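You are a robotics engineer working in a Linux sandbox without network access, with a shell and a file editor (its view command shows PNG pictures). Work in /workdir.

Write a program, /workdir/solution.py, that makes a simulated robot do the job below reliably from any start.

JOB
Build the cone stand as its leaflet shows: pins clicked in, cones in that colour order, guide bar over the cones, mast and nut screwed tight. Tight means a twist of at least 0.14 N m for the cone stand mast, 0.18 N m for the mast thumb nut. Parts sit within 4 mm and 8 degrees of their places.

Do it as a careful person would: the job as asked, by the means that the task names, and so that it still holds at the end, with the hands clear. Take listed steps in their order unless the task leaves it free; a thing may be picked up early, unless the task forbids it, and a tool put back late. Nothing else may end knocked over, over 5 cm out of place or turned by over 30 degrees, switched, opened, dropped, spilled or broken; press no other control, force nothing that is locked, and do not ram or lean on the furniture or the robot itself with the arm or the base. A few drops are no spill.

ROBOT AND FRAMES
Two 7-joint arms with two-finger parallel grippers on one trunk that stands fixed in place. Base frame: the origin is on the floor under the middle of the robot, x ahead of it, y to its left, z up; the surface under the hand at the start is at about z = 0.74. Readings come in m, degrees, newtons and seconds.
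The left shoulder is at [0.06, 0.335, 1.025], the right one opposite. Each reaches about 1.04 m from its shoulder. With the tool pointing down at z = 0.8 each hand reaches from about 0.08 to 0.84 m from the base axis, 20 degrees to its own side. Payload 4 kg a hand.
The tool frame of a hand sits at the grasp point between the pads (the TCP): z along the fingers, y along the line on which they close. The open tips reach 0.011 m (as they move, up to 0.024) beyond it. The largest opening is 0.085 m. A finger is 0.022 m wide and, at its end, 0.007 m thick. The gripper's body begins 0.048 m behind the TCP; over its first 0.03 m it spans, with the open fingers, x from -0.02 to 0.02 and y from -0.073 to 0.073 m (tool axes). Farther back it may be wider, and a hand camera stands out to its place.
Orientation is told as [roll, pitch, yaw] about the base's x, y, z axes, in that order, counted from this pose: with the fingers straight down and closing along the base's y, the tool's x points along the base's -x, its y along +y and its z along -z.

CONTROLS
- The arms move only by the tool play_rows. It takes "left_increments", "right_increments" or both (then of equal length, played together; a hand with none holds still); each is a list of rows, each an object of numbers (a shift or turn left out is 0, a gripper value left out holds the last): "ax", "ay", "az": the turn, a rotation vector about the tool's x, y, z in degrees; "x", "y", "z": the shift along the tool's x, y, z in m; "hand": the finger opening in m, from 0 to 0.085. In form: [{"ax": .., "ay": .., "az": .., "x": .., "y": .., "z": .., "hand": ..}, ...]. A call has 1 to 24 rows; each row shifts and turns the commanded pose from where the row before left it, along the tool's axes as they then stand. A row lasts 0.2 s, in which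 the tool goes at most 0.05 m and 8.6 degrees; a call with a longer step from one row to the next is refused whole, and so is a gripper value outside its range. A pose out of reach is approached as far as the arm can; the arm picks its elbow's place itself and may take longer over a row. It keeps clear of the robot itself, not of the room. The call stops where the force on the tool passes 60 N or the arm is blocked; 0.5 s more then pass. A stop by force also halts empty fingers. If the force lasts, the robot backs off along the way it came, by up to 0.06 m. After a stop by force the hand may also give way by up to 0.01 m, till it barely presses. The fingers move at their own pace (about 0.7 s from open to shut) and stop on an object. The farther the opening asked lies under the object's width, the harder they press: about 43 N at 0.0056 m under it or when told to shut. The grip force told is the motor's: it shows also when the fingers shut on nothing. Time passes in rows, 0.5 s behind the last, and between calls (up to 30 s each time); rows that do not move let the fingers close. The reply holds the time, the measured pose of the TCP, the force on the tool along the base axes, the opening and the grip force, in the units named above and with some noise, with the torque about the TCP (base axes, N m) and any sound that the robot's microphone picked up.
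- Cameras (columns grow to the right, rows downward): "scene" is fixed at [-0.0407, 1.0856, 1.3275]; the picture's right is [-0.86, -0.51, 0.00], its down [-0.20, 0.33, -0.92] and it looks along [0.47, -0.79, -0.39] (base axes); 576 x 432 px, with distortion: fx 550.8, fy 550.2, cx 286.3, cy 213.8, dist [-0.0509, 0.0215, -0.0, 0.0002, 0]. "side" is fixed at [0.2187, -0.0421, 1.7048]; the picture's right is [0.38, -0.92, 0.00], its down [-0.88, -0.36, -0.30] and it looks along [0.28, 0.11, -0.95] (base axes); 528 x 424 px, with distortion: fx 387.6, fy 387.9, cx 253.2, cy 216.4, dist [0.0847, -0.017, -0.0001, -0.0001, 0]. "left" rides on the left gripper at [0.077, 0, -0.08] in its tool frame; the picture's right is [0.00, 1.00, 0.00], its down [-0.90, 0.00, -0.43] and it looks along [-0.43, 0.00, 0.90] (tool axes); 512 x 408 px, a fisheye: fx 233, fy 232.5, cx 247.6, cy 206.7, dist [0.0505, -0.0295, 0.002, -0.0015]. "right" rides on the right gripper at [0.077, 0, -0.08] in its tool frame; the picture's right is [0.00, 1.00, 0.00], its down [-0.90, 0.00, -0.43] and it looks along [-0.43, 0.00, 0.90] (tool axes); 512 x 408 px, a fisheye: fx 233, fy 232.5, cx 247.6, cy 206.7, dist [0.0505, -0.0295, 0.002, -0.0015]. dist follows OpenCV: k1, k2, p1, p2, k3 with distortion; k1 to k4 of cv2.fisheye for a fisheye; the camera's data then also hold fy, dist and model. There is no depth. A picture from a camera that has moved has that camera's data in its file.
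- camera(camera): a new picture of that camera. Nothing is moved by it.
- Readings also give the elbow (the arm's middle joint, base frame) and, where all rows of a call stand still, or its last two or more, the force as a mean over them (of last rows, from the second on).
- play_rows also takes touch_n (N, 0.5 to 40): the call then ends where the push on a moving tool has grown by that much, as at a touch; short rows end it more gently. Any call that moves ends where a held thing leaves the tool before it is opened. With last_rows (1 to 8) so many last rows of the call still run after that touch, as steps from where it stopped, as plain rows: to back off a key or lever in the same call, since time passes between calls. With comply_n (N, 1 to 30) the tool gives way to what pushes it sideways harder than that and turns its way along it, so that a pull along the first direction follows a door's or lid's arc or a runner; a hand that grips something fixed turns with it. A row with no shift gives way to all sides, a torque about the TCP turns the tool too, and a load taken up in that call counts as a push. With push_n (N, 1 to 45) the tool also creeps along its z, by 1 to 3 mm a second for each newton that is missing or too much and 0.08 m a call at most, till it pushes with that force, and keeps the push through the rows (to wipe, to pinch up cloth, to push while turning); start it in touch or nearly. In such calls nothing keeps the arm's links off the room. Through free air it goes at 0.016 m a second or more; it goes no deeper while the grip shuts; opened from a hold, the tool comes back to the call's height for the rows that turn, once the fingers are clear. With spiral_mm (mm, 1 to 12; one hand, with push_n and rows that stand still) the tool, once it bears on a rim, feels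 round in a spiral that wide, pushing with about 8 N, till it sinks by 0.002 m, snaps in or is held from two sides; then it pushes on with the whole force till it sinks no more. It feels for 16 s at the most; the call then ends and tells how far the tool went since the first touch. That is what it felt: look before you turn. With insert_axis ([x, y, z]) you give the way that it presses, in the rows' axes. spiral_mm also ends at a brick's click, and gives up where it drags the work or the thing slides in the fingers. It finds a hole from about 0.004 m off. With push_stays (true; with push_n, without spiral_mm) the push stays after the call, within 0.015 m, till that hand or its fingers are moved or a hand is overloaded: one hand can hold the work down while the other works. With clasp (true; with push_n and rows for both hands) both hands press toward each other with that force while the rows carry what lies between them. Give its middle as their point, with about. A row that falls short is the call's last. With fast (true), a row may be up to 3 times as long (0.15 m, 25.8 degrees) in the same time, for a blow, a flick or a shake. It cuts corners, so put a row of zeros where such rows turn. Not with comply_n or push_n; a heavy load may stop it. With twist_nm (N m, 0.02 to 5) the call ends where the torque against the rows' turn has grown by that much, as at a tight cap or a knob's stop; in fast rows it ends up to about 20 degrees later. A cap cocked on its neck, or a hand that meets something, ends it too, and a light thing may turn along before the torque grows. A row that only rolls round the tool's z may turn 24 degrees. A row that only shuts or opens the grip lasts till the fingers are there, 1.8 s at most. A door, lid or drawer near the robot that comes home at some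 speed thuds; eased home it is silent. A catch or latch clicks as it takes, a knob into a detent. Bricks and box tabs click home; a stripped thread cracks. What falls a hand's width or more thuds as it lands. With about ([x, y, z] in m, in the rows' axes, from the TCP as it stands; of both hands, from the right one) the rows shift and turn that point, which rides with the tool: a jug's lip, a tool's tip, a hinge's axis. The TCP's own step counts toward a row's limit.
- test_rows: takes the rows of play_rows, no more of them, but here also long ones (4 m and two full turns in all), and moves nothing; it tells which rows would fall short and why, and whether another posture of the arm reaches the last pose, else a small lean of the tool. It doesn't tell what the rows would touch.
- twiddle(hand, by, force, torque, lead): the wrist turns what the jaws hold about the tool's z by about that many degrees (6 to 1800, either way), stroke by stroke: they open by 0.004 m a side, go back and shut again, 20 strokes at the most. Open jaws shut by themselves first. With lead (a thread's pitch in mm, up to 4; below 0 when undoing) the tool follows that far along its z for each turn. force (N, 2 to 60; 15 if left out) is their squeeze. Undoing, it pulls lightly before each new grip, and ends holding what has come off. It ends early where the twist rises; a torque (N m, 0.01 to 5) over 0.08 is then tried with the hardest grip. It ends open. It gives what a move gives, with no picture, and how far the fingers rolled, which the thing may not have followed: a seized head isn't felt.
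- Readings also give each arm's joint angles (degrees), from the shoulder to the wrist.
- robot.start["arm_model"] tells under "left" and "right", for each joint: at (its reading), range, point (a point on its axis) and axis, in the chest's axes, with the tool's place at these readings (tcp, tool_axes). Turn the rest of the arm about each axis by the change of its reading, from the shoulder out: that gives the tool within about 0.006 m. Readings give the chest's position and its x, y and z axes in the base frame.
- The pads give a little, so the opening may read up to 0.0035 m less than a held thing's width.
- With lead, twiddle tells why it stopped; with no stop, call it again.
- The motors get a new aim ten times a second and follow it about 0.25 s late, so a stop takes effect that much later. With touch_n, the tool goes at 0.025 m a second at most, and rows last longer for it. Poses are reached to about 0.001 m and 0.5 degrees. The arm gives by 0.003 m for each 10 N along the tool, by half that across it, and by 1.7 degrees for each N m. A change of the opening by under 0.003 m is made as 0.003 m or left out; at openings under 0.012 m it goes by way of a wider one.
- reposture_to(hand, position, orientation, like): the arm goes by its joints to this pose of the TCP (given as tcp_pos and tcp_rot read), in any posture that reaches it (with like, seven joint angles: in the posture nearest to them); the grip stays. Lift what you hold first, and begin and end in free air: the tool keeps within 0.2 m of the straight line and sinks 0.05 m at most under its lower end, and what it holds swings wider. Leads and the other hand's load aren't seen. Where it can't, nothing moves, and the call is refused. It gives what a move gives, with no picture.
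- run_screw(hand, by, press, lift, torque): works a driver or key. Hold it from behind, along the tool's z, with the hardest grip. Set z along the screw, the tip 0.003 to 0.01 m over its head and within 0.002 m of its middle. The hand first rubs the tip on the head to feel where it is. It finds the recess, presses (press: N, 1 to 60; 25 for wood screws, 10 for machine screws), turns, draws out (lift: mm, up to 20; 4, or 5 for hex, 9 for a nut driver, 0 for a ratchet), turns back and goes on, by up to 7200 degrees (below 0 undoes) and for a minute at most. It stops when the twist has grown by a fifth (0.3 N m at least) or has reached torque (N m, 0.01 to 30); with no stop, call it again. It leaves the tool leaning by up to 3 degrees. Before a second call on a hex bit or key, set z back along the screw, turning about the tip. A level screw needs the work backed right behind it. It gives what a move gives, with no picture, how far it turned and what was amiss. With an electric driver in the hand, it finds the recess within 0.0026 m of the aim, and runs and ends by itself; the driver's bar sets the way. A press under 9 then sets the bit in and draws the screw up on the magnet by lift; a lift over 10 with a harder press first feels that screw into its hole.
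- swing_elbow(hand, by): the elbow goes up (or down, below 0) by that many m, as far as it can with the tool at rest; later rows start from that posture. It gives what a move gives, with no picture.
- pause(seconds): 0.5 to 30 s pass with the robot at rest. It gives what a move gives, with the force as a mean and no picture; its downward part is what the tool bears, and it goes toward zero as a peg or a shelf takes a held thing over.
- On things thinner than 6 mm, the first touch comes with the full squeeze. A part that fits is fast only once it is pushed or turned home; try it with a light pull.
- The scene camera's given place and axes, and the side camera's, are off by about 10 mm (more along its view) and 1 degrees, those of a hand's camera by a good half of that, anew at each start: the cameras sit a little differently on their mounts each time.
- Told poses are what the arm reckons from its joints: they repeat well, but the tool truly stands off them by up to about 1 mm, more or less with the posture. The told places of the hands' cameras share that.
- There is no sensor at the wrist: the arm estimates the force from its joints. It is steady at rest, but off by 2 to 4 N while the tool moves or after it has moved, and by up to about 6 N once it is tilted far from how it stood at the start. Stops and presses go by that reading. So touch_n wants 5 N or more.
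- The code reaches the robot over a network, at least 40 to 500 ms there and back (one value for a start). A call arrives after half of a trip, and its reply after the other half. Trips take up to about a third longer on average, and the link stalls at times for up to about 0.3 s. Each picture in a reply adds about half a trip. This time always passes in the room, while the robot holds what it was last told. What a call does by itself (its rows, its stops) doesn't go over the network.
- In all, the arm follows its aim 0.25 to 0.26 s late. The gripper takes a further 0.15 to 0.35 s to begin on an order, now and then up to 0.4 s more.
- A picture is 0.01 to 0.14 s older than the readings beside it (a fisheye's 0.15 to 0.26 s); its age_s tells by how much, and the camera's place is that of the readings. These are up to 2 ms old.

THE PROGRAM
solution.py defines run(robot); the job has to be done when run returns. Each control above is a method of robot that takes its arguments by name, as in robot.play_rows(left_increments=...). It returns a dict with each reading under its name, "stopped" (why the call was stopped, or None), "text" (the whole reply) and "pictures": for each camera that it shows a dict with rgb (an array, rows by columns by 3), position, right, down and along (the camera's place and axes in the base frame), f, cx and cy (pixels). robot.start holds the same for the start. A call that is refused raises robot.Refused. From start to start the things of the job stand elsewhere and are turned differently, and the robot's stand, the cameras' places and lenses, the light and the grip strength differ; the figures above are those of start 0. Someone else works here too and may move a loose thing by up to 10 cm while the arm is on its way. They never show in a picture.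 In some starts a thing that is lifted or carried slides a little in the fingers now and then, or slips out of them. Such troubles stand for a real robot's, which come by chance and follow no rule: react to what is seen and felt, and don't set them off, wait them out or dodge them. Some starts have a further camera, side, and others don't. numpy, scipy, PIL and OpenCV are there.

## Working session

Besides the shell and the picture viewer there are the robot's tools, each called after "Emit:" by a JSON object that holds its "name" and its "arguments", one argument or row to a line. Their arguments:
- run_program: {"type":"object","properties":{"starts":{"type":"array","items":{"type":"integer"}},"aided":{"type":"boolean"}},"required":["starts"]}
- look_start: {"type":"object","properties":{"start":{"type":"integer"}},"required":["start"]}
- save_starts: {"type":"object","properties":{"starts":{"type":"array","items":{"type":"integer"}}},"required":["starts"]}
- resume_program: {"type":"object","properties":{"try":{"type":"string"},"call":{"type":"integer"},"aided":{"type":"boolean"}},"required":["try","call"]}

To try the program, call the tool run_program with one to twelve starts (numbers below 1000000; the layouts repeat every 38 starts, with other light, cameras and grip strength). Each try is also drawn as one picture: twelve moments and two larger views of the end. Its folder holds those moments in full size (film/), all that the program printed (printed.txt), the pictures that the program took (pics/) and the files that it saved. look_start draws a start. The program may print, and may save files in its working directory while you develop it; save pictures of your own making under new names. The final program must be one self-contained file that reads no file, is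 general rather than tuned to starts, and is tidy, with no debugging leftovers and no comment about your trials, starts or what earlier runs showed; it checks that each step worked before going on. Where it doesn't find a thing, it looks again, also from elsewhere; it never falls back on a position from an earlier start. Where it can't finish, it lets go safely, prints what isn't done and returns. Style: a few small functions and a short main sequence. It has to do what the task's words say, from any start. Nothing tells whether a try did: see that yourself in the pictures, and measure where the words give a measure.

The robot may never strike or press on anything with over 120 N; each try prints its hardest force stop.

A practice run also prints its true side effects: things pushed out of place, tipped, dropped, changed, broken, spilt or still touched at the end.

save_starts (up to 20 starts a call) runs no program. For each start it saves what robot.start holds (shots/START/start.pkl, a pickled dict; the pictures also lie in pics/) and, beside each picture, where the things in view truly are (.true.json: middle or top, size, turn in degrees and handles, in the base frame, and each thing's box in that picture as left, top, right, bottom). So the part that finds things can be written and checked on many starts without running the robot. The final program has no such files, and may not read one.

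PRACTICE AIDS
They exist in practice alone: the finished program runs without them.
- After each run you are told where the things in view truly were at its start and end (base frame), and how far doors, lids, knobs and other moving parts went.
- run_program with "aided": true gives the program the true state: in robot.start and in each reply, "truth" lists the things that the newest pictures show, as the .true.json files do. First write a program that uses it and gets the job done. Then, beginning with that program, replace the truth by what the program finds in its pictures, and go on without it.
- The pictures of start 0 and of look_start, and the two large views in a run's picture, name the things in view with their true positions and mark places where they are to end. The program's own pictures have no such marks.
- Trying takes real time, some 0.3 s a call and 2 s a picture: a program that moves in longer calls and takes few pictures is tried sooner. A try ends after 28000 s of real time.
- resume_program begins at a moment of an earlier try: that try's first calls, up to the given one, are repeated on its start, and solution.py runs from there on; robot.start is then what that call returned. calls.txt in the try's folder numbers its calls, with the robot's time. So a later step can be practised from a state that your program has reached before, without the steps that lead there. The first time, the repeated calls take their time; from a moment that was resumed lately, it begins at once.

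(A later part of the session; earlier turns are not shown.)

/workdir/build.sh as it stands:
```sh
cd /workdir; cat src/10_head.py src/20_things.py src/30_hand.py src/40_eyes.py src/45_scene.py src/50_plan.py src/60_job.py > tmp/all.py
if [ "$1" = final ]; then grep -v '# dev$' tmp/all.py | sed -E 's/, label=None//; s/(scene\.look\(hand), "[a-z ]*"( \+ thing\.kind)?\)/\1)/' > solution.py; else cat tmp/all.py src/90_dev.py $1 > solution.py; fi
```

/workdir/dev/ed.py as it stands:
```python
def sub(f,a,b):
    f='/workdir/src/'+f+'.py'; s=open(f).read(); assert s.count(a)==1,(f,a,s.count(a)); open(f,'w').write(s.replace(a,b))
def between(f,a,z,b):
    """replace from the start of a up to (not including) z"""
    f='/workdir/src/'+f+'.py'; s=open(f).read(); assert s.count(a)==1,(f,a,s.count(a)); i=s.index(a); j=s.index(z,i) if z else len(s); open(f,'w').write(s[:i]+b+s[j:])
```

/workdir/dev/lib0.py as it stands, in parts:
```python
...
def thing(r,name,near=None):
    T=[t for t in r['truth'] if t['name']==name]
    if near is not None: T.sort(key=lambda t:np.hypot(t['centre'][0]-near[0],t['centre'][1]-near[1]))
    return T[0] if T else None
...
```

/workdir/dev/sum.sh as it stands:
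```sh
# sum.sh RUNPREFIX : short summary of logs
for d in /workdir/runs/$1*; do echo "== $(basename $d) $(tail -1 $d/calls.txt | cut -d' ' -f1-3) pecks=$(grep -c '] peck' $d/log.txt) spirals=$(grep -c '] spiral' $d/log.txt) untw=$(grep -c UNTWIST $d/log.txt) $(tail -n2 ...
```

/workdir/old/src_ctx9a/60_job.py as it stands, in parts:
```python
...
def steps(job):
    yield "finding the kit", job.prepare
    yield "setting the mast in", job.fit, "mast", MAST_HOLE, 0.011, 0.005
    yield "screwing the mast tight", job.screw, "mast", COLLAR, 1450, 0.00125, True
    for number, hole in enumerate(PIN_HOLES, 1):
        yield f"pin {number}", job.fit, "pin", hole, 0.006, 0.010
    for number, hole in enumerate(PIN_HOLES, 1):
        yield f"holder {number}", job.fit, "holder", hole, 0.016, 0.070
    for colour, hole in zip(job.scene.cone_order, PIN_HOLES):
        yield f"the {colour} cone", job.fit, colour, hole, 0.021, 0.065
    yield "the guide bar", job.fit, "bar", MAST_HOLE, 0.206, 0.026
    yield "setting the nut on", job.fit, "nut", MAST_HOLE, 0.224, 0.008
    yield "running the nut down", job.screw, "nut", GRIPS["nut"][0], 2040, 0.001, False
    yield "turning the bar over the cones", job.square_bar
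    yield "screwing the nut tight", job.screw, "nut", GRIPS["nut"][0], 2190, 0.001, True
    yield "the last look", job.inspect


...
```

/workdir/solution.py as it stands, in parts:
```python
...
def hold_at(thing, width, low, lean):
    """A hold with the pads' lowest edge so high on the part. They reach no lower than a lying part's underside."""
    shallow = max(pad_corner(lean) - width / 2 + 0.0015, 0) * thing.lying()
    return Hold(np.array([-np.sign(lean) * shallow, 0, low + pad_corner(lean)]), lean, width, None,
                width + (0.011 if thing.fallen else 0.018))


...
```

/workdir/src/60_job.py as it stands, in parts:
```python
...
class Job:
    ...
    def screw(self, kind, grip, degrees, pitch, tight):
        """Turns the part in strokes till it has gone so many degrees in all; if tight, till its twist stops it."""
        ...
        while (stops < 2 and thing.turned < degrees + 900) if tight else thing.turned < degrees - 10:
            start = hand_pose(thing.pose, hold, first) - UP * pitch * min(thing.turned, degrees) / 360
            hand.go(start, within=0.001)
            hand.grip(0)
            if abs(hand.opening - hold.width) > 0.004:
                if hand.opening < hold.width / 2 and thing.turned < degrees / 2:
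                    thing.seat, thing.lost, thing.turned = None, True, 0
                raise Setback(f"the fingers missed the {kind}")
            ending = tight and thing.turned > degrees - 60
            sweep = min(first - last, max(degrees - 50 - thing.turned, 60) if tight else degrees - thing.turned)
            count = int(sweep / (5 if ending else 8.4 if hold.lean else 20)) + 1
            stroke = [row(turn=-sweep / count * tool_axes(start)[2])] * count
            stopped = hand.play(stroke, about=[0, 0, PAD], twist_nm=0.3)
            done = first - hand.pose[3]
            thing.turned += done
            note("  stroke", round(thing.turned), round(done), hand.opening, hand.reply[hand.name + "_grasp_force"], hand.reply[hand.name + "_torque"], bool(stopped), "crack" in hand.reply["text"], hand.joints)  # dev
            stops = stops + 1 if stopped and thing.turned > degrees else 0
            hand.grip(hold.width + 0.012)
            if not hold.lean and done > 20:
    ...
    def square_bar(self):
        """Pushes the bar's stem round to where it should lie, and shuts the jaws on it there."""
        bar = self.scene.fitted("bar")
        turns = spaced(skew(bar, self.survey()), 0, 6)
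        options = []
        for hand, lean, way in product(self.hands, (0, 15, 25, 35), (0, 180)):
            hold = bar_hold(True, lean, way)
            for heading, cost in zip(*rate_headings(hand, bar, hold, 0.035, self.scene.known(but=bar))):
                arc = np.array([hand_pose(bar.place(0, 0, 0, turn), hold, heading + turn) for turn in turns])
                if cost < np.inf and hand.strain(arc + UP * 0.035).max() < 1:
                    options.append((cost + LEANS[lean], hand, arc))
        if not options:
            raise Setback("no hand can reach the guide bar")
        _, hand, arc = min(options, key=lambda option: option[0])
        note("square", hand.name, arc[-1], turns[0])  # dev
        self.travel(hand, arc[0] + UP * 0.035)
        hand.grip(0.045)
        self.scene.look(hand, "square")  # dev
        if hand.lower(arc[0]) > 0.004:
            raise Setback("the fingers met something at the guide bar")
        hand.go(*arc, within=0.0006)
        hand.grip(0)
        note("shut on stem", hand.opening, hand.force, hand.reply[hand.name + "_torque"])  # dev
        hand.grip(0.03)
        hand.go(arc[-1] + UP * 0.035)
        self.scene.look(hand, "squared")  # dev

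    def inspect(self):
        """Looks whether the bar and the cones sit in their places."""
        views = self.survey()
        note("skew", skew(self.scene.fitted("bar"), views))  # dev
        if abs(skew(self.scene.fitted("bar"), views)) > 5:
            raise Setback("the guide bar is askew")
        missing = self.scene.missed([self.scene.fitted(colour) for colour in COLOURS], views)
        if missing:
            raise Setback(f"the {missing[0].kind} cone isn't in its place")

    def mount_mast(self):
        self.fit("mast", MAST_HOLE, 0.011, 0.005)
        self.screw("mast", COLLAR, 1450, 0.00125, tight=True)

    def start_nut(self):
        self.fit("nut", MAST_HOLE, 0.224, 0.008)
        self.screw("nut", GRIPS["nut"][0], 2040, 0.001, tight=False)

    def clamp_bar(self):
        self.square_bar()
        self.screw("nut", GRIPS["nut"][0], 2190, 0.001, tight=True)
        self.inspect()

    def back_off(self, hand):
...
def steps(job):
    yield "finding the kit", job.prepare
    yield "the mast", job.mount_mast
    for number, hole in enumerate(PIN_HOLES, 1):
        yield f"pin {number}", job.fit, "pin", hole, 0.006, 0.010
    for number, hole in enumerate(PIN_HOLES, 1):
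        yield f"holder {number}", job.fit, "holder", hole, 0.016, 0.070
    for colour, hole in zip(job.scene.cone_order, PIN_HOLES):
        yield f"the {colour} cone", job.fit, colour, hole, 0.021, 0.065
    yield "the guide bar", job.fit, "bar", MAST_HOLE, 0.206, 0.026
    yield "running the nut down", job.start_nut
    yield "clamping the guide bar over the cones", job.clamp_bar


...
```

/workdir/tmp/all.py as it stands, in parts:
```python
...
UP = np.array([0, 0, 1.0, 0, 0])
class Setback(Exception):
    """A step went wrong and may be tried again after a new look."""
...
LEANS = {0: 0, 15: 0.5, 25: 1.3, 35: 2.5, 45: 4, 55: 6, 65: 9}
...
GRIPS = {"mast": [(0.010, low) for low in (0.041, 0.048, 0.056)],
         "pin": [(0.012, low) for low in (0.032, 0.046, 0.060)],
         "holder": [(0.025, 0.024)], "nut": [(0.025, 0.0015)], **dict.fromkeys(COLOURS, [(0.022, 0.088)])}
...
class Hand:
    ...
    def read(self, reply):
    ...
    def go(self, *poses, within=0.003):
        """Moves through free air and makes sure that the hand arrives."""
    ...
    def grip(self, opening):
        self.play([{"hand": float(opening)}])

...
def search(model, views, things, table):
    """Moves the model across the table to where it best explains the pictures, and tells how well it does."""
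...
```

Emit:
{"name": "run_program", "arguments": {
  "starts": [134,141,144],
  "aided": true
}}

```text
start 134: the program ran to its end; ended at 1723 s after 1142 calls; force stops 0; side effects: none; picture: runs/049_start134/film.png
truly, at the start (base frame, m): cone stand base middle [0.759, 0.283, 0.748], turned -94.0 degrees; cone holder middle [0.518, 0.075, 0.762], turned 9.0 degrees; hemming thread cone middle [0.392, -0.016, 0.789], turned -105.0 degrees; cone holder middle [0.722, -0.012, 0.762], turned 110.0 degrees; hemming thread cone middle [0.594, 0.019, 0.789], turned -177.0 degrees; cone holder middle [0.578, -0.079, 0.762], turned -93.0 degrees; hemming thread cone middle [0.692, -0.131, 0.789], turned 81.0 degrees; thread guide bar middle [0.629, 0.313, 0.746], turned -96.0 degrees; cone stand mast middle [0.728, 0.11, 0.869], turned -89.0 degrees; spool pin middle [0.583, 0.108, 0.796], turned -89.0 degrees; spool pin middle [0.628, 0.109, 0.796], turned -89.0 degrees; spool pin middle [0.673, 0.109, 0.796], turned -89.0 degrees; mast thumb nut middle [0.528, 0.258, 0.747], turned 32.0 degrees; pin block middle [0.658, 0.109, 0.753], turned -89.0 degrees
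truly, at the end (base frame, m): cone stand base middle [0.76, 0.283, 0.748], turned -94.0 degrees; cone holder middle [0.742, 0.354, 0.778], turned -41.0 degrees; hemming thread cone middle [0.741, 0.353, 0.81], turned -104.0 degrees; cone holder middle [0.733, 0.214, 0.778], turned 139.0 degrees; hemming thread cone middle [0.738, 0.285, 0.81], turned -179.0 degrees; cone holder middle [0.737, 0.284, 0.778], turned -73.0 degrees; hemming thread cone middle [0.734, 0.214, 0.81], turned 81.0 degrees; thread guide bar middle [0.769, 0.283, 0.952], turned -95.0 degrees; cone stand mast middle [0.797, 0.28, 0.859], turned -49.0 degrees; spool pin middle [0.742, 0.354, 0.786], turned -91.0 degrees; spool pin middle [0.737, 0.284, 0.786], turned -70.0 degrees; spool pin middle [0.733, 0.214, 0.786], turned -88.0 degrees; mast thumb nut middle [0.797, 0.28, 0.966], turned -22.0 degrees; square patch middle [0.595, 0.685, 0.753], turned -90.0 degrees; quilt block frame middle [0.695, 0.535, 0.749], turned -90.0 degrees
Trying again because the nut slipped out of the fingers.
Trying again because the guide bar is askew.

start 141: the program ran to its end; ended at 1639 s after 1087 calls; force stops 0; side effects: none; picture: runs/049_start141/film.png
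truly, at the start (base frame, m): cone stand base middle [0.705, 0.061, 0.748], turned -101.0 degrees; cone holder middle [0.5, -0.204, 0.762], turned -122.0 degrees; hemming thread cone middle [0.779, -0.233, 0.789], turned 101.0 degrees; cone holder middle [0.375, 0.044, 0.762], turned -6.0 degrees; hemming thread cone middle [0.765, -0.318, 0.789], turned -168.0 degrees; cone holder middle [0.6, -0.185, 0.762], turned -149.0 degrees; hemming thread cone middle [0.415, -0.209, 0.789], turned -106.0 degrees; thread guide bar middle [0.526, 0.082, 0.746], turned -57.0 degrees; cone stand mast middle [0.722, -0.107, 0.869], turned -89.0 degrees; spool pin middle [0.577, -0.11, 0.796], turned -89.0 degrees; spool pin middle [0.622, -0.109, 0.796], turned -89.0 degrees; spool pin middle [0.667, -0.108, 0.796], turned -89.0 degrees; mast thumb nut middle [0.565, -0.044, 0.747], turned -132.0 degrees; quilt block frame middle [0.645, 0.335, 0.749], turned -90.0 degrees; pin block middle [0.652, -0.108, 0.753], turned -89.0 degrees; square patch middle [0.545, 0.485, 0.753], turned -90.0 degrees
truly, at the end (base frame, m): cone stand base middle [0.706, 0.061, 0.748], turned -101.0 degrees; cone holder middle [0.684, 0.065, 0.778], turned -92.0 degrees; hemming thread cone middle [0.697, 0.134, 0.81], turned 114.0 degrees; cone holder middle [0.697, 0.134, 0.778], turned -6.0 degrees; hemming thread cone middle [0.684, 0.066, 0.81], turned -166.0 degrees; cone holder middle [0.67, -0.003, 0.778], turned -150.0 degrees; hemming thread cone middle [0.67, -0.003, 0.81], turned -105.0 degrees; thread guide bar middle [0.714, 0.059, 0.952], turned -101.0 degrees; cone stand mast middle [0.742, 0.054, 0.859], turned -128.0 degrees; spool pin middle [0.697, 0.134, 0.786], turned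 -89.0 degrees; spool pin middle [0.684, 0.065, 0.786], turned -39.0 degrees; spool pin middle [0.67, -0.003, 0.786], turned -88.0 degrees; mast thumb nut middle [0.742, 0.054, 0.966], turned -111.0 degrees; square patch middle [0.545, 0.485, 0.753], turned -90.0 degrees; strip patch middle [0.575, 0.55, 0.753], turned -90.0 degrees; strip patch middle [0.59, 0.615, 0.753], turned -90.0 degrees
Trying again because the teal has been moved.
Trying again because the guide bar is askew.

start 144: the program ran to its end; ended at 1440 s after 898 calls; force stops 0; side effects: none; picture: runs/049_start144/film.png
truly, at the start (base frame, m): cone stand base middle [0.646, 0.144, 0.748], turned -73.0 degrees; cone holder middle [0.634, -0.283, 0.762], turned 14.0 degrees; hemming thread cone middle [0.754, -0.3, 0.789], turned -178.0 degrees; cone holder middle [0.436, -0.032, 0.762], turned 4.0 degrees; hemming thread cone middle [0.738, -0.213, 0.789], turned -6.0 degrees; cone holder middle [0.736, -0.132, 0.762], turned -83.0 degrees; hemming thread cone middle [0.642, -0.14, 0.789], turned 47.0 degrees; thread guide bar middle [0.415, 0.142, 0.746], turned 44.0 degrees; cone stand mast middle [0.736, -0.035, 0.869], turned -85.0 degrees; spool pin middle [0.592, -0.047, 0.796], turned -85.0 degrees; spool pin middle [0.637, -0.043, 0.796], turned -85.0 degrees; spool pin middle [0.681, -0.04, 0.796], turned -85.0 degrees; mast thumb nut middle [0.797, -0.195, 0.747], turned -96.0 degrees; pin block middle [0.666, -0.041, 0.753], turned -85.0 degrees; quilt block frame middle [0.645, 0.385, 0.749], turned -90.0 degrees
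truly, at the end (base frame, m): cone stand base middle [0.646, 0.144, 0.748], turned -73.0 degrees; cone holder middle [0.645, 0.07, 0.778], turned 14.0 degrees; hemming thread cone middle [0.604, 0.205, 0.81], turned -178.0 degrees; cone holder middle [0.604, 0.204, 0.778], turned 5.0 degrees; hemming thread cone middle [0.624, 0.137, 0.81], turned -5.0 degrees; cone holder middle [0.625, 0.138, 0.778], turned 17.0 degrees; hemming thread cone middle [0.645, 0.07, 0.81], turned 47.0 degrees; thread guide bar middle [0.654, 0.149, 0.952], turned -77.0 degrees; cone stand mast middle [0.681, 0.155, 0.859], turned -83.0 degrees; spool pin middle [0.603, 0.204, 0.786], turned -64.0 degrees; spool pin middle [0.624, 0.138, 0.786], turned -25.0 degrees; spool pin middle [0.645, 0.071, 0.786], turned -86.0 degrees; mast thumb nut middle [0.681, 0.155, 0.966], turned -77.0 degrees; square patch middle [0.545, 0.535, 0.753], turned -90.0 degrees; strip patch middle [0.575, 0.6, 0.753], turned -90.0 degrees; strip patch middle [0.59, 0.665, 0.753], turned -90.0 degrees
Trying again because the guide bar is askew.
```

```bash
cd /workdir; for s in 134 141 144; do echo == $s; grep -E 'mast in hand|mast: off|SETBACK|square|skew|SKEW|shut on|relay|set down' runs/049_start$s/log.txt | sed -E 's/ \[\[.*//; s/np.float64//g; s/(holder|cone|pin|mast|nut)\([^)]*\) ?//g' | cut -c1-190; sed -n '/\] square [lr]/,$p' runs/049_start$s/log.txt | grep -E 'stroke' | sed -E 's/(holder|cone|pin|mast)\([^)]*\) ?//g; s/ \[[^]]*\]$//' | cut -c1-170; done
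```

```text
== 134
[135] v20 gripped mast: off [ 1.1  0.6 -0. ] tilt 0 w 0.0097
[138] v21 lifted mast: off [ 1.6 -0.1 -0.2] tilt 0 w 0.0097
[141] v22 mast mast: off [ 1.   0.1 -0.5] tilt 0 w 0.0097
[141] mast in hand 0.0 4.0
[142] v23 confirm base mast: off [ 0.9 -0.  -0.2] tilt 0 w 0.0097
[150] v24 seated mast: off [ 0.9  0.2 -0.3] tilt 0 w 0.0097
[680] relay bar inf 5.9 [  0.66   -0.06    0.74  176.352   0.   ] left [0.    0.    0.014] 15 -5.584589082587627
[700] set down 0.1
[805] SETBACK the nut slipped out of the fingers
[1209] square left [ 0.765  0.282  0.96  -3.791 15.   ] -12.0
[1217] v146 square base(0.759,0.283,0.74 y-94 t0) bar(0.77,0.288,0.945 y-106 t1) 
[1217] shut on stem 0.012 [-1.1  3.4  4.2] [-0.43, 0.13, 0.0]
[1226] v147 squared base(0.759,0.283,0.74 y-94 t0) bar(0.769,0.282,0.945 y-93 t1) 
[1345] skew -1
[1345] FORCING A SKEW WITH THE NUT TIGHT
[1408] square left [ 0.765  0.276  0.96   8.178 15.   ] -12.0
[1413] v170 square base(0.759,0.283,0.74 y-94 t0) bar(0.769,0.283,0.946 y-94 t0) 
[1413] shut on stem 0.012 [1.8 3.1 4.3] [-0.32, 0.21, 0.0]
[1421] v171 squared base(0.76,0.283,0.74 y-94 t0) bar(0.769,0.276,0.946 y-82 t0) 
[1482] skew 12
[1482] SETBACK the guide bar is askew
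[1606] square left [ 0.765  0.282  0.96  -3.815 15.   ] 12.0
[1616] v202 square base(0.76,0.283,0.74 y-94 t0) bar(0.769,0.276,0.946 y-82 t0) 
[1616] shut on stem 0.012 [-1.1  1.8  5.2] [-0.34, 0.05, 0.07]
[1624] v203 squared base(0.76,0.283,0.74 y-94 t0) bar(0.769,0.282,0.946 y-94 t0) 
[1716] skew -1
[1226] strokes left 25 40.0 -50.0
[1229]   stroke 2131 90 0.0253 38.9 [-0.05, 0.03, 0.16] False False
[1229]   stroke 2156 26 0.026 38.9 [-0.25, 0.21, -0.06] True False
[1229]   stroke 2169 13 0.0248 39.0 [-0.09, 0.18, -0.1] True False
[1229]   stroke 2186 17 0.0248 38.6 [-0.39, 0.33, -0.2] True False
[1229]   stroke 2205 19 0.0248 38.3 [-0.54, -0.07, -0.31] True False
[1229]   stroke 2231 26 0.0248 38.9 [-0.19, 0.38, -0.1] True False
[1274] v149 stroke base(0.759,0.283,0.74 y-94 t0) bar(0.769,0.283,0.946 y-94 t0) nut(0.797,0.28,0.958 y-21 t0)
[1624] strokes left 25 40.0 -50.0
[1628]   stroke 2233 2 0.0255 38.4 [-0.36, 0.01, 0.0] True False
[1628]   stroke 2261 28 0.0248 38.6 [-0.42, 0.25, -0.05] True False
[1645] v205 stroke base(0.76,0.283,0.74 y-94 t0) bar(0.769,0.283,0.946 y-95 t0) nut(0.797,0.28,0.958 y-22 t0)
== 141
[131] v20 gripped mast: off [ 1.4 -0.2 -0. ] tilt 0 w 0.0097
[134] v21 lifted mast: off [ 1.6  0.2 -3.3] tilt 0 w 0.0097
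[138] v22 mast mast: off [ 0.7  0.3 -3. ] tilt 0 w 0.0097
[138] mast in hand 0.0010000000000000009 2.0
[140] v23 confirm base mast: off [ 0.8  0.  -2.4] tilt 0 w 0.0097
[148] v24 seated mast: off [ 0.6  0.3 -2.9] tilt 0 w 0.0097
[641] SETBACK the teal has been moved
[1132] square left [  0.711   0.059   0.96  -11.48   15.   ] -9.0
[1142] v128 square base(0.706,0.061,0.74 y-101 t0) bar(0.716,0.063,0.945 y-111 t1) 
[1142] shut on stem 0.0119 [0.1 0.6 0.2] [0.2, 0.15, -0.02]
[1152] v129 squared base(0.706,0.061,0.74 y-101 t0) bar(0.714,0.059,0.945 y-101 t1) 
[1261] skew 1
[1261] FORCING A SKEW WITH THE NUT TIGHT
[1320] square left [ 0.71   0.053  0.96   0.498 15.   ] -11.0
[1327] v152 square base(0.706,0.061,0.74 y-101 t0) bar(0.714,0.059,0.946 y-101 t0) 
[1327] shut on stem 0.0119 [0.4 0.5 3.2] [0.03, -0.04, -0.06]
[1336] v153 squared base(0.706,0.061,0.74 y-101 t0) bar(0.714,0.053,0.946 y-89 t0) 
[1394] skew 12
[1394] SETBACK the guide bar is askew
[1520] square left [  0.711   0.059   0.96  -11.507  15.   ] 12.0
[1530] v184 square base(0.706,0.061,0.74 y-101 t0) bar(0.714,0.053,0.946 y-89 t0) 
[1530] shut on stem 0.0119 [-0.3 -0.6  3.6] [0.29, 0.16, 0.03]
[1540] v185 squared base(0.706,0.061,0.74 y-101 t0) bar(0.715,0.059,0.946 y-101 t0) 
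[1631] skew 1
[1152] strokes left 25 20.0 -70.0
[1155]   stroke 2100 59 0.0259 37.0 [0.32, -0.37, 0.05] True False
[1155]   stroke 2160 60 0.0248 37.1 [0.33, 0.03, 0.16] False False
[1155]   stroke 2216 56 0.0248 36.8 [0.12, -0.22, 0.12] True False
[1155]   stroke 2238 22 0.0248 36.8 [0.26, 0.11, -0.04] True False
[1193] v131 stroke base(0.706,0.061,0.74 y-101 t0) bar(0.714,0.059,0.946 y-101 t0) nut(0.742,0.054,0.958 y-109 t0)
[1540] strokes left 25 20.0 -70.0
[1544]   stroke 2243 5 0.0259 36.6 [0.25, 0.02, -0.19] True False
[1544]   stroke 2267 24 0.0248 36.9 [-0.04, 0.02, -0.15] True False
[1559] v187 stroke base(0.706,0.061,0.74 y-101 t0) bar(0.714,0.059,0.946 y-101 t0) nut(0.742,0.054,0.958 y-111 t0)
== 144
[147] v20 gripped mast: off [-0.2  0.1 -0. ] tilt 0 w 0.0099
[150] v21 lifted mast: off [-0.3  0.3  0.1] tilt 0 w 0.0099
[154] v22 mast mast: off [-0.1  0.4 -0.4] tilt 0 w 0.0099
[154] mast in hand -0.0010000000000000009 4.0
[155] v23 confirm base mast: off [-0.1  0.4 -0.4] tilt 0 w 0.0099
[165] v24 seated mast: off [-0.6  0.4 -0. ] tilt 0 w 0.0099
[928] square left [ 0.65   0.147  0.958 17.435  0.   ] -8.0
[938] v117 square base(0.646,0.144,0.74 y-73 t0) bar(0.653,0.15,0.945 y-80 t1) 
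[938] shut on stem 0.0121 [-0.8 -0.6  0.5] [-0.31, -0.08, -0.08]
[948] v118 squared base(0.646,0.144,0.74 y-73 t0) bar(0.654,0.148,0.945 y-73 t1) 
[1044] skew -2
[1044] FORCING A SKEW WITH THE NUT TIGHT
[1099] square left [ 0.649  0.153  0.958  5.448 -0.   ] 10.0
[1104] v141 square base(0.646,0.144,0.74 y-73 t0) bar(0.654,0.148,0.946 y-73 t0) 
[1104] shut on stem 0.0143 [-0.7 -5.6  0. ] [-0.18, 0.05, 0.79]
[1116] v142 squared base(0.646,0.144,0.74 y-73 t0) bar(0.653,0.15,0.946 y-78 t0) 
[1185] skew -6
[1185] SETBACK the guide bar is askew
[1313] square left [ 0.65   0.147  0.958 17.365 -0.   ] -6.0
[1324] v173 square base(0.646,0.144,0.74 y-73 t0) bar(0.653,0.15,0.946 y-78 t0) 
[1324] shut on stem 0.0121 [0.5 0.  0.4] [-0.08, 0.19, -0.1]
[1332] v174 squared base(0.646,0.144,0.74 y-73 t0) bar(0.654,0.148,0.946 y-73 t0) 
[1432] skew -5
[948] strokes left 0 120.0 -160.0
[952]   stroke 2140 100 0.0257 37.5 [-0.35, 0.12, 0.05] False False
[952]   stroke 2189 49 0.0248 38.1 [-0.36, 0.17, 0.07] True False
[952]   stroke 2204 14 0.0248 37.7 [-0.06, 0.26, -0.04] True False
[952]   stroke 2217 14 0.0245 37.8 [-0.16, 0.16, -0.2] True False
[993] v120 stroke base(0.646,0.144,0.74 y-73 t0) bar(0.654,0.148,0.946 y-73 t0) nut(0.681,0.155,0.958 y-74 t0)
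[1332] strokes left 0 120.0 -160.0
[1336]   stroke 2229 11 0.0248 38.0 [-0.09, 0.12, -0.01] True False
[1336]   stroke 2246 17 0.0245 37.7 [-0.2, 0.17, -0.06] True False
[1360] v176 stroke base(0.646,0.144,0.74 y-73 t0) bar(0.654,0.149,0.946 y-77 t0) nut(0.681,0.155,0.958 y-77 t0)
```

```bash
cd /workdir && cat dev/mkres.py; python - <<'EOF'
import glob,re
for f in sorted(glob.glob('/workdir/runs/038*/log.txt')+glob.glob('/workdir/runs/04*/log.txt')):
    L=open(f).read()
    if '] square ' not in L: continue
    L=L[L.index('] square '):]
    m=re.search(r'strokes (\w+) (\d+) (\S+) (\S+)',L)
    if not m: continue
    L=L[m.end():]; L=L[:L.index('stroke base')] if 'stroke base' in L else L
    print(f[14:26],m.group(2),' '.join(a+('*' if b=='True' else '') for a,b in re.findall(r'  stroke (\d+) .*?\] (True|False)',L))[:90])
EOF
grep -E 'fitted nut|\] v1(4[0-9]) ' runs/049_start134/log.txt | cut -c1-100; ls runs/046_start134
```

```text
from vl import *
# mkres.py RUN n "step name" : harness that goes on from the state saved with view n
run,n,first=sys.argv[1],int(sys.argv[2]),sys.argv[3]
v=load(f'/workdir/runs/{run}/v{n:03d}.pkl'); v0=load(f'/workdir/runs/{run}/v018.pkl')
base=Thing('base',v['things'][0][1]); blk=Thing('block',v['things'][1][1])
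rows=[(p.tolist(),s,((base if s=='base' else blk).local(p[:3]).tolist() if s else None),h[1].tolist(),bool(l)) for (k,p,s),h,l in zip(v['things'],v0['things'],v['lost'])]
open('/workdir/dev/x_res.py','w').write(f'''

# ---- dev harness: go on from a saved state
_steps = steps
def steps(job):
    S = job.scene
    for m, v in zip(S.mounts, {v['mounts'].tolist()}): m[:] = v
    for t, (p, s, loc, home, lost) in zip(S.things, {rows}):
        t.pose, t.home, t.lost = np.array(p), np.array(home), lost and not s
        t.seat = s and ((S.base, (*loc, -90)) if s == "base" else (S.block, tuple(loc)))
        t.fallen = t.lying()
    on = False
    if any(t.lost for t in S.things) or {len(sys.argv)>4}: yield "looking", job.survey
    for s in _steps(job):
        on = on or s[0] == {first!r}
        if on: yield s
''')
038_start89/ 0 2140 2163* 2174* 2187* 2204* 2225*
038_start90/ 18 2140 2201 2261 2321 2381 2441 2501 2561 2621 2681 2741 2801 2862 2922 2982 3042 3102
038_start92/ 0 2141 2167* 2183* 2201* 2222*
040_start100 0 2140 2178* 2178* 2179* 2179* 2179* 2180* 2181* 2182* 2183* 2184* 2185* 2187* 2190* 2192* 2
040_start101 0 2140 2180* 2184* 2195* 2202*
040_start102 0 2140 2167* 2194* 2227*
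040_start103 25 2130 2178* 2180* 2196* 2216*
040_start105 0 2090* 2150 2176* 2210* 2213*
040_start106 0 2140 2185* 2197* 2209*
040_start107 0 2140 2176* 2178* 2179* 2182* 2185* 2188* 2191* 2195*
040_start108 18 2140 2200 2260 2320 2380 2441 2501 2561 2621 2681 2741 2801 2861 2921 2981 3042 3102
040_start110 10 2140 2175* 2177* 2178* 2179* 2181* 2182* 2183* 2184* 2185* 2187* 2189* 2190* 2192*
040_start97/ 0 2140 2171* 2173* 2176* 2178* 2178* 2180* 2183* 2185* 2188* 2191* 2194*
040_start98/ 0 2140 2169* 2175* 2177* 2178* 2178* 2180* 2182* 2184* 2186* 2189* 2192* 2195*
040_start99/ 10 2140 2159* 2177* 2196* 2217*
041_start108 18 2140 2164* 2173* 2181* 2189* 2203* 2214*
042_start109 0 2140 2179* 2181* 2182* 2184* 2187* 2190* 2193*
042_start111 10 2140 2200 2205* 2215*
042_start112 18 2140 2184* 2198* 2212*
042_start114 0 2140 2185* 2191* 2196*
042_start115 0 2140 2182* 2185* 2188* 2192* 2198*
042_start116 18 2140 2162* 2192* 2225*
042_start117 0 2140 2193* 2213*
042_start118 0 2140 2190* 2202*
042_start119 0 2140 2166* 2177* 2188* 2200* 2212*
042_start120 0 2141 2190* 2206*
042_start121 0 2140 2164* 2190* 2191* 2192*
049_start134 25 2131 2156* 2169* 2186* 2205* 2231*
049_start141 25 2100* 2160 2216* 2238*
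049_start144 0 2140 2189* 2204* 2217*
[925] v133 fitted nut base(0.759,0.283,0.74 y-94 t0) bar(0.768,0.282,0.939 y-93 t7) mast(0.797,0.28,
[1217] v146 square base(0.759,0.283,0.74 y-94 t0) cone(0.737,0.285,0.761 y-179 t0) holder(0.737,0.28
[1226] v147 squared base(0.759,0.283,0.74 y-94 t0) cone(0.737,0.285,0.761 y-179 t0) holder(0.737,0.2
[1229] v148 confirm nut
[1274] v149 stroke base(0.759,0.283,0.74 y-94 t0) bar(0.769,0.283,0.946 y-94 t0) mast(0.797,0.28,0.7
calls.txt
film
film.png
pics
printed.txt
solution.py
```

```bash
cd /workdir && for s in 134 141 144; do echo == $s; sed -n '/\] square [lr]/,$p' runs/049_start$s/log.txt | grep -E '\] v[0-9]+ (square|stroke)' | python -c "
import sys,re
for l in sys.stdin: print(l.split()[2],re.findall(r'(bar|mast|nut)\([^)]* (y-?\d+)',l))"; done; grep -h -B1 -A0 'stroke base' runs/049_start1{34,41,44}/log.txt | grep -v 'bar(' | cut -c1-120 | head
```

```text
== 134
square [('bar', 'y-106'), ('mast', 'y-49'), ('nut', 'y120')]
squared [('bar', 'y-93'), ('mast', 'y-49'), ('nut', 'y120')]
stroke [('bar', 'y-94'), ('mast', 'y-49'), ('nut', 'y-21')]
square [('bar', 'y-94'), ('mast', 'y-49'), ('nut', 'y-21')]
squared [('bar', 'y-82'), ('mast', 'y-36'), ('nut', 'y-9')]
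square [('bar', 'y-82'), ('mast', 'y-36'), ('nut', 'y-9')]
squared [('bar', 'y-94'), ('mast', 'y-48'), ('nut', 'y-21')]
stroke [('bar', 'y-95'), ('mast', 'y-49'), ('nut', 'y-22')]
== 141
square [('bar', 'y-111'), ('mast', 'y-128'), ('nut', 'y38')]
squared [('bar', 'y-101'), ('mast', 'y-128'), ('nut', 'y38')]
stroke [('bar', 'y-101'), ('mast', 'y-128'), ('nut', 'y-109')]
square [('bar', 'y-101'), ('mast', 'y-128'), ('nut', 'y-109')]
squared [('bar', 'y-89'), ('mast', 'y-116'), ('nut', 'y-98')]
square [('bar', 'y-89'), ('mast', 'y-116'), ('nut', 'y-98')]
squared [('bar', 'y-101'), ('mast', 'y-128'), ('nut', 'y-110')]
stroke [('bar', 'y-101'), ('mast', 'y-128'), ('nut', 'y-111')]
== 144
square [('bar', 'y-80'), ('mast', 'y-85'), ('nut', 'y59')]
squared [('bar', 'y-73'), ('mast', 'y-85'), ('nut', 'y59')]
stroke [('bar', 'y-73'), ('mast', 'y-84'), ('nut', 'y-74')]
square [('bar', 'y-73'), ('mast', 'y-84'), ('nut', 'y-74')]
squared [('bar', 'y-78'), ('mast', 'y-85'), ('nut', 'y-79')]
square [('bar', 'y-78'), ('mast', 'y-85'), ('nut', 'y-79')]
squared [('bar', 'y-73'), ('mast', 'y-80'), ('nut', 'y-74')]
stroke [('bar', 'y-77'), ('mast', 'y-83'), ('nut', 'y-77')]
[164]   stroke 1595 9 0.0177 38.6 [-0.35, 0.27, -0.38] True False [16.6, 50.1, 15.0, 51.0, 5.0, 60.2, -41.1]
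[364] v27 stroke base(0.759,0.283,0.74 y-94 t0) mast(0.797,0.28,0.746 y-48 t0)
--
[929]   stroke 2040 83 0.026 38.9 [-0.01, 0.17, 0.09] False False [-11.5, 52.8, -23.6, 43.0, 2.1, 67.8, 42.4]
--
[1229]   stroke 2231 26 0.0248 38.9 [-0.19, 0.38, -0.1] True False [-1.6, 47.8, -23.1, 53.5, 31.7, 60.5, -35.5]
--
[1628]   stroke 2261 28 0.0248 38.6 [-0.42, 0.25, -0.05] True False [-2.8, 48.0, -25.1, 53.5, 32.3, 60.5, -34.0]
--
[163]   stroke 1574 7 0.0176 36.7 [0.02, 0.05, -0.05] True False [28.7, 50.1, -0.8, 50.1, 19.4, 62.3, -48.8]
```

```bash
cd /workdir && cat > dev/e93.py <<'EOF'
from ed import *
sub('60_job','''            ending = tight and thing.turned > degrees - 60
            sweep = min(first - last, max(degrees - 50 - thing.turned, 60) if tight else degrees - thing.turned)
''','''            ending = tight and thing.turned > degrees - 90
            sweep = min(first - last, 90 if ending else degrees - 70 * tight - thing.turned)
''')
sub('60_job','''        self.screw("nut", GRIPS["nut"][0], 2040, 0.001, tight=False)

    def clamp_bar(self):
        self.square_bar()
        self.screw("nut", GRIPS["nut"][0], 2190, 0.001, tight=True)
        self.inspect()
''','''        self.screw("nut", GRIPS["nut"][0], 2120, 0.001, tight=False)
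''')
sub('60_job','''    def start_nut(self):
''','''    def start_nut(self):
        """Sets the nut on and runs it down to where the bar can only just be turned, for the nut drags it along."""
''')
sub('60_job','''    def mount_mast(self):
''','''    def mount_mast(self):
        """Sets the mast in and screws it tight."""
''')
sub('60_job','''    yield "clamping the guide bar over the cones", job.clamp_bar
''','''    yield "turning the bar over the cones", job.square_bar
    yield "screwing the nut tight", job.screw, "nut", GRIPS["nut"][0], 2190, 0.001, True
    yield "the last look", job.inspect
''')
sub('60_job','''        hand.grip(0.03)
        hand.go(arc[-1] + UP * 0.035)
''','''        if abs(hand.opening - hold.width) > 0.002:
            raise Setback("the jaws don't shut on the guide bar's stem")
        hand.grip(0.03)
        hand.go(arc[-1] + UP * 0.035)
''')
sub('60_job','options.append((cost + LEANS[lean], hand, arc))','options.append((cost + LEANS[lean], hand, hold, arc))')
sub('60_job','_, hand, arc = min(options','_, hand, hold, arc = min(options')
sub('60_job','views)) > 5:','views)) > 7:')
EOF
./py e93.py; cat dev/cams.py; ./py cams.py 046_start141 66 95; ./py cams.py 046_start144 70 100
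```

```text
from first import *
run=sys.argv[1]; a,b=int(sys.argv[2]),int(sys.argv[3])
calls=[l.split() for l in open(f'/workdir/runs/{run}/calls.txt') if 'camera' in l]
for c,f in zip(calls,picfiles(run)):
    v=picview(f); p=v['tcp']+PAD*v['axes'][:,2]
    if a<=int(c[0])<=b and p[2]<1.04: print(c[0],c[1],os.path.basename(f)[:-5],p.round(3),'lean %.0f'%np.degrees(np.arctan2(v['axes'][2,0],-v['axes'][2,2])))
68 126.8 083_right [ 0.721 -0.105  1.007] lean -40
79 144.0 096_right [0.742 0.053 0.843] lean -40
93 166.5 112_left [0.743 0.053 1.002] lean 25
71 139.7 087_left [ 0.735 -0.034  1.007] lean -40
82 158.0 100_left [0.682 0.158 0.845] lean -40
```

```bash
cd /workdir && cat > dev/x_held.py <<'EOF'

_steps2 = steps
def steps(job):
    for s in _steps2(job):
        hand = min(job.hands, key=lambda h: h.opening); mast = next(t for t in job.scene.things if t.kind == 'mast')
        hand.held, hand.hold = mast, hold_at(mast, 0.010, 0.041, -40); mast.seat, mast.held = None, True
        hand.read(hand.reply); hand.hover = hand.pose[2]
        yield s
        return
EOF
./py mkres.py 049_start141 19 "the mast"; sh build.sh "dev/x_res.py dev/x_held.py"; tail -30 solution.py | cut -c1-150 | head -12
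```

```text
            t=min(c,key=lambda t:np.linalg.norm(np.array(t['centre'])-hand.pose[:3])); m=hand.held.world(np.array([.0288*(hand.held.kind=='bar'),0,han
            note(f'v{_D.n-1} {label} {hand.held.kind}: off',np.round((np.array(t['centre'])-m)@axes(hand.pose[3])*1000,1),'tilt',t['tilt'],'w',hand.op
    elif label.startswith(('fitted','stroke','square')):
        note(f'v{_D.n-1}',label,' '.join(f"{NAMES[t['name']]}({t['centre'][0]},{t['centre'][1]},{t['foot_top_z'][0]} y{t['yaw']:.0f} t{t['tilt']})" fo
    elif label.startswith('confirm'): note(f'v{_D.n-1}',label)


# ---- dev harness: go on from a saved state
_steps = steps
def steps(job):
    S = job.scene
    for m, v in zip(S.mounts, [[0.0007045117635653966, -0.0006047119118428279, 0.00584694632776133, 0.006517322128124552, -0.0007739956058751046, 0.00
```

Emit:
{"name": "resume_program", "arguments": {
  "try": "046_start141",
  "call": 79,
  "aided": true
}}

```text
start 141: the program ran to its end; ended at 605 s after 253 calls; force stops 0; side effects: none; picture: runs/050_start141/film.png
truly, at the start (base frame, m): cone stand base middle [0.705, 0.061, 0.748], turned -101.0 degrees; cone holder middle [0.5, -0.204, 0.762], turned -122.0 degrees; hemming thread cone middle [0.779, -0.233, 0.789], turned 101.0 degrees; cone holder middle [0.375, 0.044, 0.762], turned -6.0 degrees; hemming thread cone middle [0.765, -0.318, 0.789], turned -168.0 degrees; cone holder middle [0.6, -0.185, 0.762], turned -149.0 degrees; hemming thread cone middle [0.415, -0.209, 0.789], turned -106.0 degrees; thread guide bar middle [0.526, 0.082, 0.746], turned -57.0 degrees; cone stand mast middle [0.722, -0.107, 0.869], turned -89.0 degrees; spool pin middle [0.577, -0.11, 0.796], turned -89.0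 degrees; spool pin middle [0.622, -0.109, 0.796], turned -89.0 degrees; spool pin middle [0.667, -0.108, 0.796], turned -89.0 degrees; mast thumb nut middle [0.565, -0.044, 0.747], turned -132.0 degrees; quilt block frame middle [0.645, 0.335, 0.749], turned -90.0 degrees; pin block middle [0.652, -0.108, 0.753], turned -89.0 degrees; square patch middle [0.545, 0.485, 0.753], turned -90.0 degrees
truly, at the end (base frame, m): cone stand base middle [0.706, 0.061, 0.748], turned -101.0 degrees; cone holder middle [0.5, -0.204, 0.762], turned -122.0 degrees; hemming thread cone middle [0.779, -0.233, 0.789], turned 101.0 degrees; cone holder middle [0.375, 0.044, 0.762], turned -6.0 degrees; hemming thread cone middle [0.765, -0.318, 0.789], turned -168.0 degrees; cone holder middle [0.6, -0.185, 0.762], turned -149.0 degrees; hemming thread cone middle [0.415, -0.209, 0.789], turned -106.0 degrees; thread guide bar middle [0.526, 0.082, 0.746], turned -57.0 degrees; cone stand mast middle [0.742, 0.054, 0.859], turned -162.0 degrees; spool pin middle [0.582, -0.107, 0.796], turned -78.0 degrees; spool pin middle [0.626, -0.098, 0.796], turned -78.0 degrees; spool pin middle [0.67, -0.089, 0.796], turned -78.0 degrees; mast thumb nut middle [0.565, -0.044, 0.747], turned -132.0 degrees; square patch middle [0.545, 0.485, 0.753], turned -90.0 degrees; strip patch middle [0.575, 0.55, 0.753], turned -90.0 degrees; strip patch middle [0.59, 0.615, 0.753], turned -90.0 degrees
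Trying again because the mast has tipped in the fingers.
Trying again because the right hand can't bring the mast to its place.
```

```bash
cd /workdir && grep -vE '  stroke|peck|candidate' runs/050_start141/log.txt | sed -E 's/ \[\[.*//; s/np.float64//g' | cut -c1-200 | head -50; grep '  stroke' runs/050_start141/log.txt | tail -7 | cut -c1-90; ./py mkres.py 049_start144 19 "the mast"; sh build.sh "dev/x_res.py dev/x_held.py"
```

```text
[146] v0 mast mast: off [-14.7   1.2 -42.9] tilt 29 w 0.0097
[146] mast in hand 0.035 26.0
[146] SETBACK the mast has tipped in the fingers
[179]    stock [('block', 350, 0.32)]
[179]    stock [('pin', 418, 0.37)]
[179] stock [('base', [0.2, -0.7, -0.4]), ('block', [1.2, -11.1, -8.4]), ('leaflet', None), ('frame', None), ('orange', [0.3, -1.8]), ('teal', [0.5, -3.1]), ('pink', [0.1, -1.6]), ('holder', [-0.2, 0.
[179] SETBACK the right hand can't bring the mast to its place
[207]    stock []
[207]    stock []
[207] stock [('base', [0.4, -0.7, -0.4]), ('block', [1.2, -5.4, -4.5]), ('leaflet', None), ('frame', None), ('orange', [0.8, -1.9]), ('teal', [0.9, -3.1]), ('pink', [0.2, -1.6]), ('holder', [0.0, 0.9]
[216] v11 lowering mast: off [ 0.8 -0.  -7.3] tilt 93 w 0.0097
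[216] set down 2.5
[221] v12 fitted down base(0.705,0.061,0.74 y-101 t0) mast(0.655,-0.214,0.73 y137 t91)
[221] UNTWIST right [-94.9, 36.0, -86.9, 85.2, 16.0, 78.6, 56.7]
[221]    -> [-28.5, 14.7, 0.2, 79.1, -0.1, 86.3, 28.7] [ 0.43 -0.53  1.09  0.1  -0.  ]
[267] UNTWIST left [-73.5, 37.6, -74.3, 70.2, 21.3, 98.2, 96.0]
[267]    -> [-28.5, 14.9, 0.1, 78.7, -0.2, 86.6, 28.6] [ 0.43  0.53  1.09  0.   -0.1 ]
[286]    stock []
[286]    stock []
[337]    fallen mast [0.521 0.068] [ 0.734 -0.133  0.755 45.813 91.05 ] ('L', [0.6, 0.5, 1.6], 'tilt', 91)
[337] stock [('base', [-0.1, -0.6, -0.4]), ('block', [-0.2, -0.9, -0.5]), ('leaflet', [0.7, -1.4, 0.4]), ('frame', None), ('orange', [0.0, -0.4]), ('teal', [0.1, -0.9]), ('pink', [-0.2, -0.1]), ('hold
[337] plan mast 1.2 right 0.06 55 -134.1874070716118 [-9.9, 58.7, -52.6, 62.6, 44.2, 77.3, 95.3]
[337] UNTWIST right [-72.1, 30.9, -75.7, 78.1, 30.0, 92.8, 132.1]
[337]    -> [-28.2, 14.7, 0.5, 78.9, -0.1, 86.4, 28.9] [ 0.43  -0.531  1.09   0.1   -0.1  ]
[356] v31 confirm mast
[356]    see holder False 53 0.33 [1.403 1.922 0.    0.102 0.   ] [1.1, 2.1]
[356]    see mast True 112 0.35 [ 0.067  2.103  0.     0.863 -0.   ] ('L', [1.9, 1.4, 1.6], 'tilt', 91)
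[359] v32 confirm mast
[359]    see mast True 115 0.32 [-0.331  1.462  0.     0.196 -0.   ] ('L', [0.6, 1.6, 1.6], 'tilt', 91)
[364] v33 gripped mast: off [ 0.8  0.8 -1.6] tilt 91 w 0.0101
[367] v34 lifted mast: off [ 0.6  0.6 -1.6] tilt 91 w 0.0101
[367] mast in hand 0 0
[376] v35 confirm base mast: off [ 0.8 -0.1 -0.5] tilt 0 w 0.0101
[376]    see base True 47 0.96 [ 1.152  0.17  -0.    -0.093 -0.   ] [1.1, -0.4, -0.5]
[376]    joints [  0.731   0.056   0.861 -19.918  55.   ] [63.9, 66.5, 37.9, 61.3, 27.2, 40.9, -91.2]
[376] rim 0.7
[384] v36 seated mast: off [-0.7  0.4 -0.6] tilt 0 w 0.0101
[388] v37 fitted mast base(0.706,0.061,0.74 y-101 t0) mast(0.742,0.054,0.751 y-162 t0)
[388] strokes left 25 20.0 -70.0 [-25.6, 14.7, 3.9, 79.0, -0.8, 86.4, 29.6]
[398] v38 confirm mast
[398]    see base True 90 0.95 [ 0.775  0.208 -0.     0.045  0.   ] [0.1, -0.3, -0.4]
[598] v39 stroke base(0.706,0.061,0.74 y-101 t0) mast(0.742,0.054,0.746 y-162 t0)
[398]   stroke 1352 90 0.0173 36.9 [0.34, 0.13, 0.01] False False [5.4, 56.4, -25.5, 41.1,
[398]   stroke 1380 28 0.0176 37.4 [0.34, 0.13, 0.14] False False [27.0, 45.9, 4.2, 58.6, 
[398]   stroke 1470 90 0.0176 37.1 [0.2, -0.03, 0.1] False False [5.4, 56.2, -25.4, 41.5, 
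[398]   stroke 1474 4 0.0176 36.4 [0.02, 0.36, 0.06] True False [35.3, 50.9, 15.4, 49.3, 6
[398]   stroke 1564 90 0.0176 36.7 [0.28, -0.01, 0.24] False False [5.7, 56.5, -25.0, 40.7
[398]   stroke 1647 83 0.0176 36.7 [0.4, -0.07, 0.16] True False [5.9, 53.6, -23.3, 46.5, 
[398]   stroke 1654 8 0.0176 36.4 [0.22, 0.1, 0.17] True False [34.6, 49.9, 14.4, 51.4, 5.
```

Emit:
{"name": "resume_program", "arguments": {
  "try": "046_start144",
  "call": 82,
  "aided": true
}}

```text
start 144: the program ran to its end; ended at 1043 s after 523 calls; force stops 0; side effects: none; picture: runs/051_start144/film.png
truly, at the start (base frame, m): cone stand base middle [0.646, 0.144, 0.748], turned -73.0 degrees; cone holder middle [0.634, -0.283, 0.762], turned 14.0 degrees; hemming thread cone middle [0.754, -0.3, 0.789], turned -178.0 degrees; cone holder middle [0.436, -0.032, 0.762], turned 4.0 degrees; hemming thread cone middle [0.738, -0.213, 0.789], turned -6.0 degrees; cone holder middle [0.736, -0.132, 0.762], turned -83.0 degrees; hemming thread cone middle [0.642, -0.14, 0.789], turned 47.0 degrees; thread guide bar middle [0.415, 0.142, 0.746], turned 44.0 degrees; cone stand mast middle [0.736, -0.035, 0.869], turned -85.0 degrees; spool pin middle [0.592, -0.047, 0.796], turned -85.0 degrees; spool pin middle [0.637, -0.043, 0.796], turned -85.0 degrees; spool pin middle [0.681, -0.04, 0.796], turned -85.0 degrees; mast thumb nut middle [0.797, -0.195, 0.747], turned -96.0 degrees; pin block middle [0.666, -0.041, 0.753], turned -85.0 degrees; quilt block frame middle [0.645, 0.385, 0.749], turned -90.0 degrees
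truly, at the end (base frame, m): cone stand base middle [0.646, 0.144, 0.748], turned -73.0 degrees; cone holder middle [0.634, -0.283, 0.762], turned 14.0 degrees; hemming thread cone middle [0.754, -0.3, 0.789], turned -178.0 degrees; cone holder middle [0.436, -0.032, 0.762], turned 4.0 degrees; hemming thread cone middle [0.738, -0.213, 0.789], turned -6.0 degrees; cone holder middle [0.736, -0.132, 0.762], turned -83.0 degrees; hemming thread cone middle [0.642, -0.14, 0.789], turned 47.0 degrees; thread guide bar middle [0.415, 0.142, 0.746], turned 44.0 degrees; cone stand mast middle [0.682, 0.155, 0.859], turned 12.0 degrees; spool pin middle [0.592, -0.047, 0.796], turned -85.0 degrees; spool pin middle [0.637, -0.043, 0.796], turned -85.0 degrees; spool pin middle [0.681, -0.04, 0.796], turned -85.0 degrees; mast thumb nut middle [0.797, -0.195, 0.747], turned -96.0 degrees; square patch middle [0.545, 0.535, 0.753], turned -90.0 degrees; strip patch middle [0.575, 0.6, 0.753], turned -90.0 degrees; strip patch middle [0.59, 0.665, 0.753], turned -90.0 degrees
Trying again because the mast doesn't find its hole.
Trying again because the fingers missed the mast.
Trying again because the mast is nowhere to be seen.
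```

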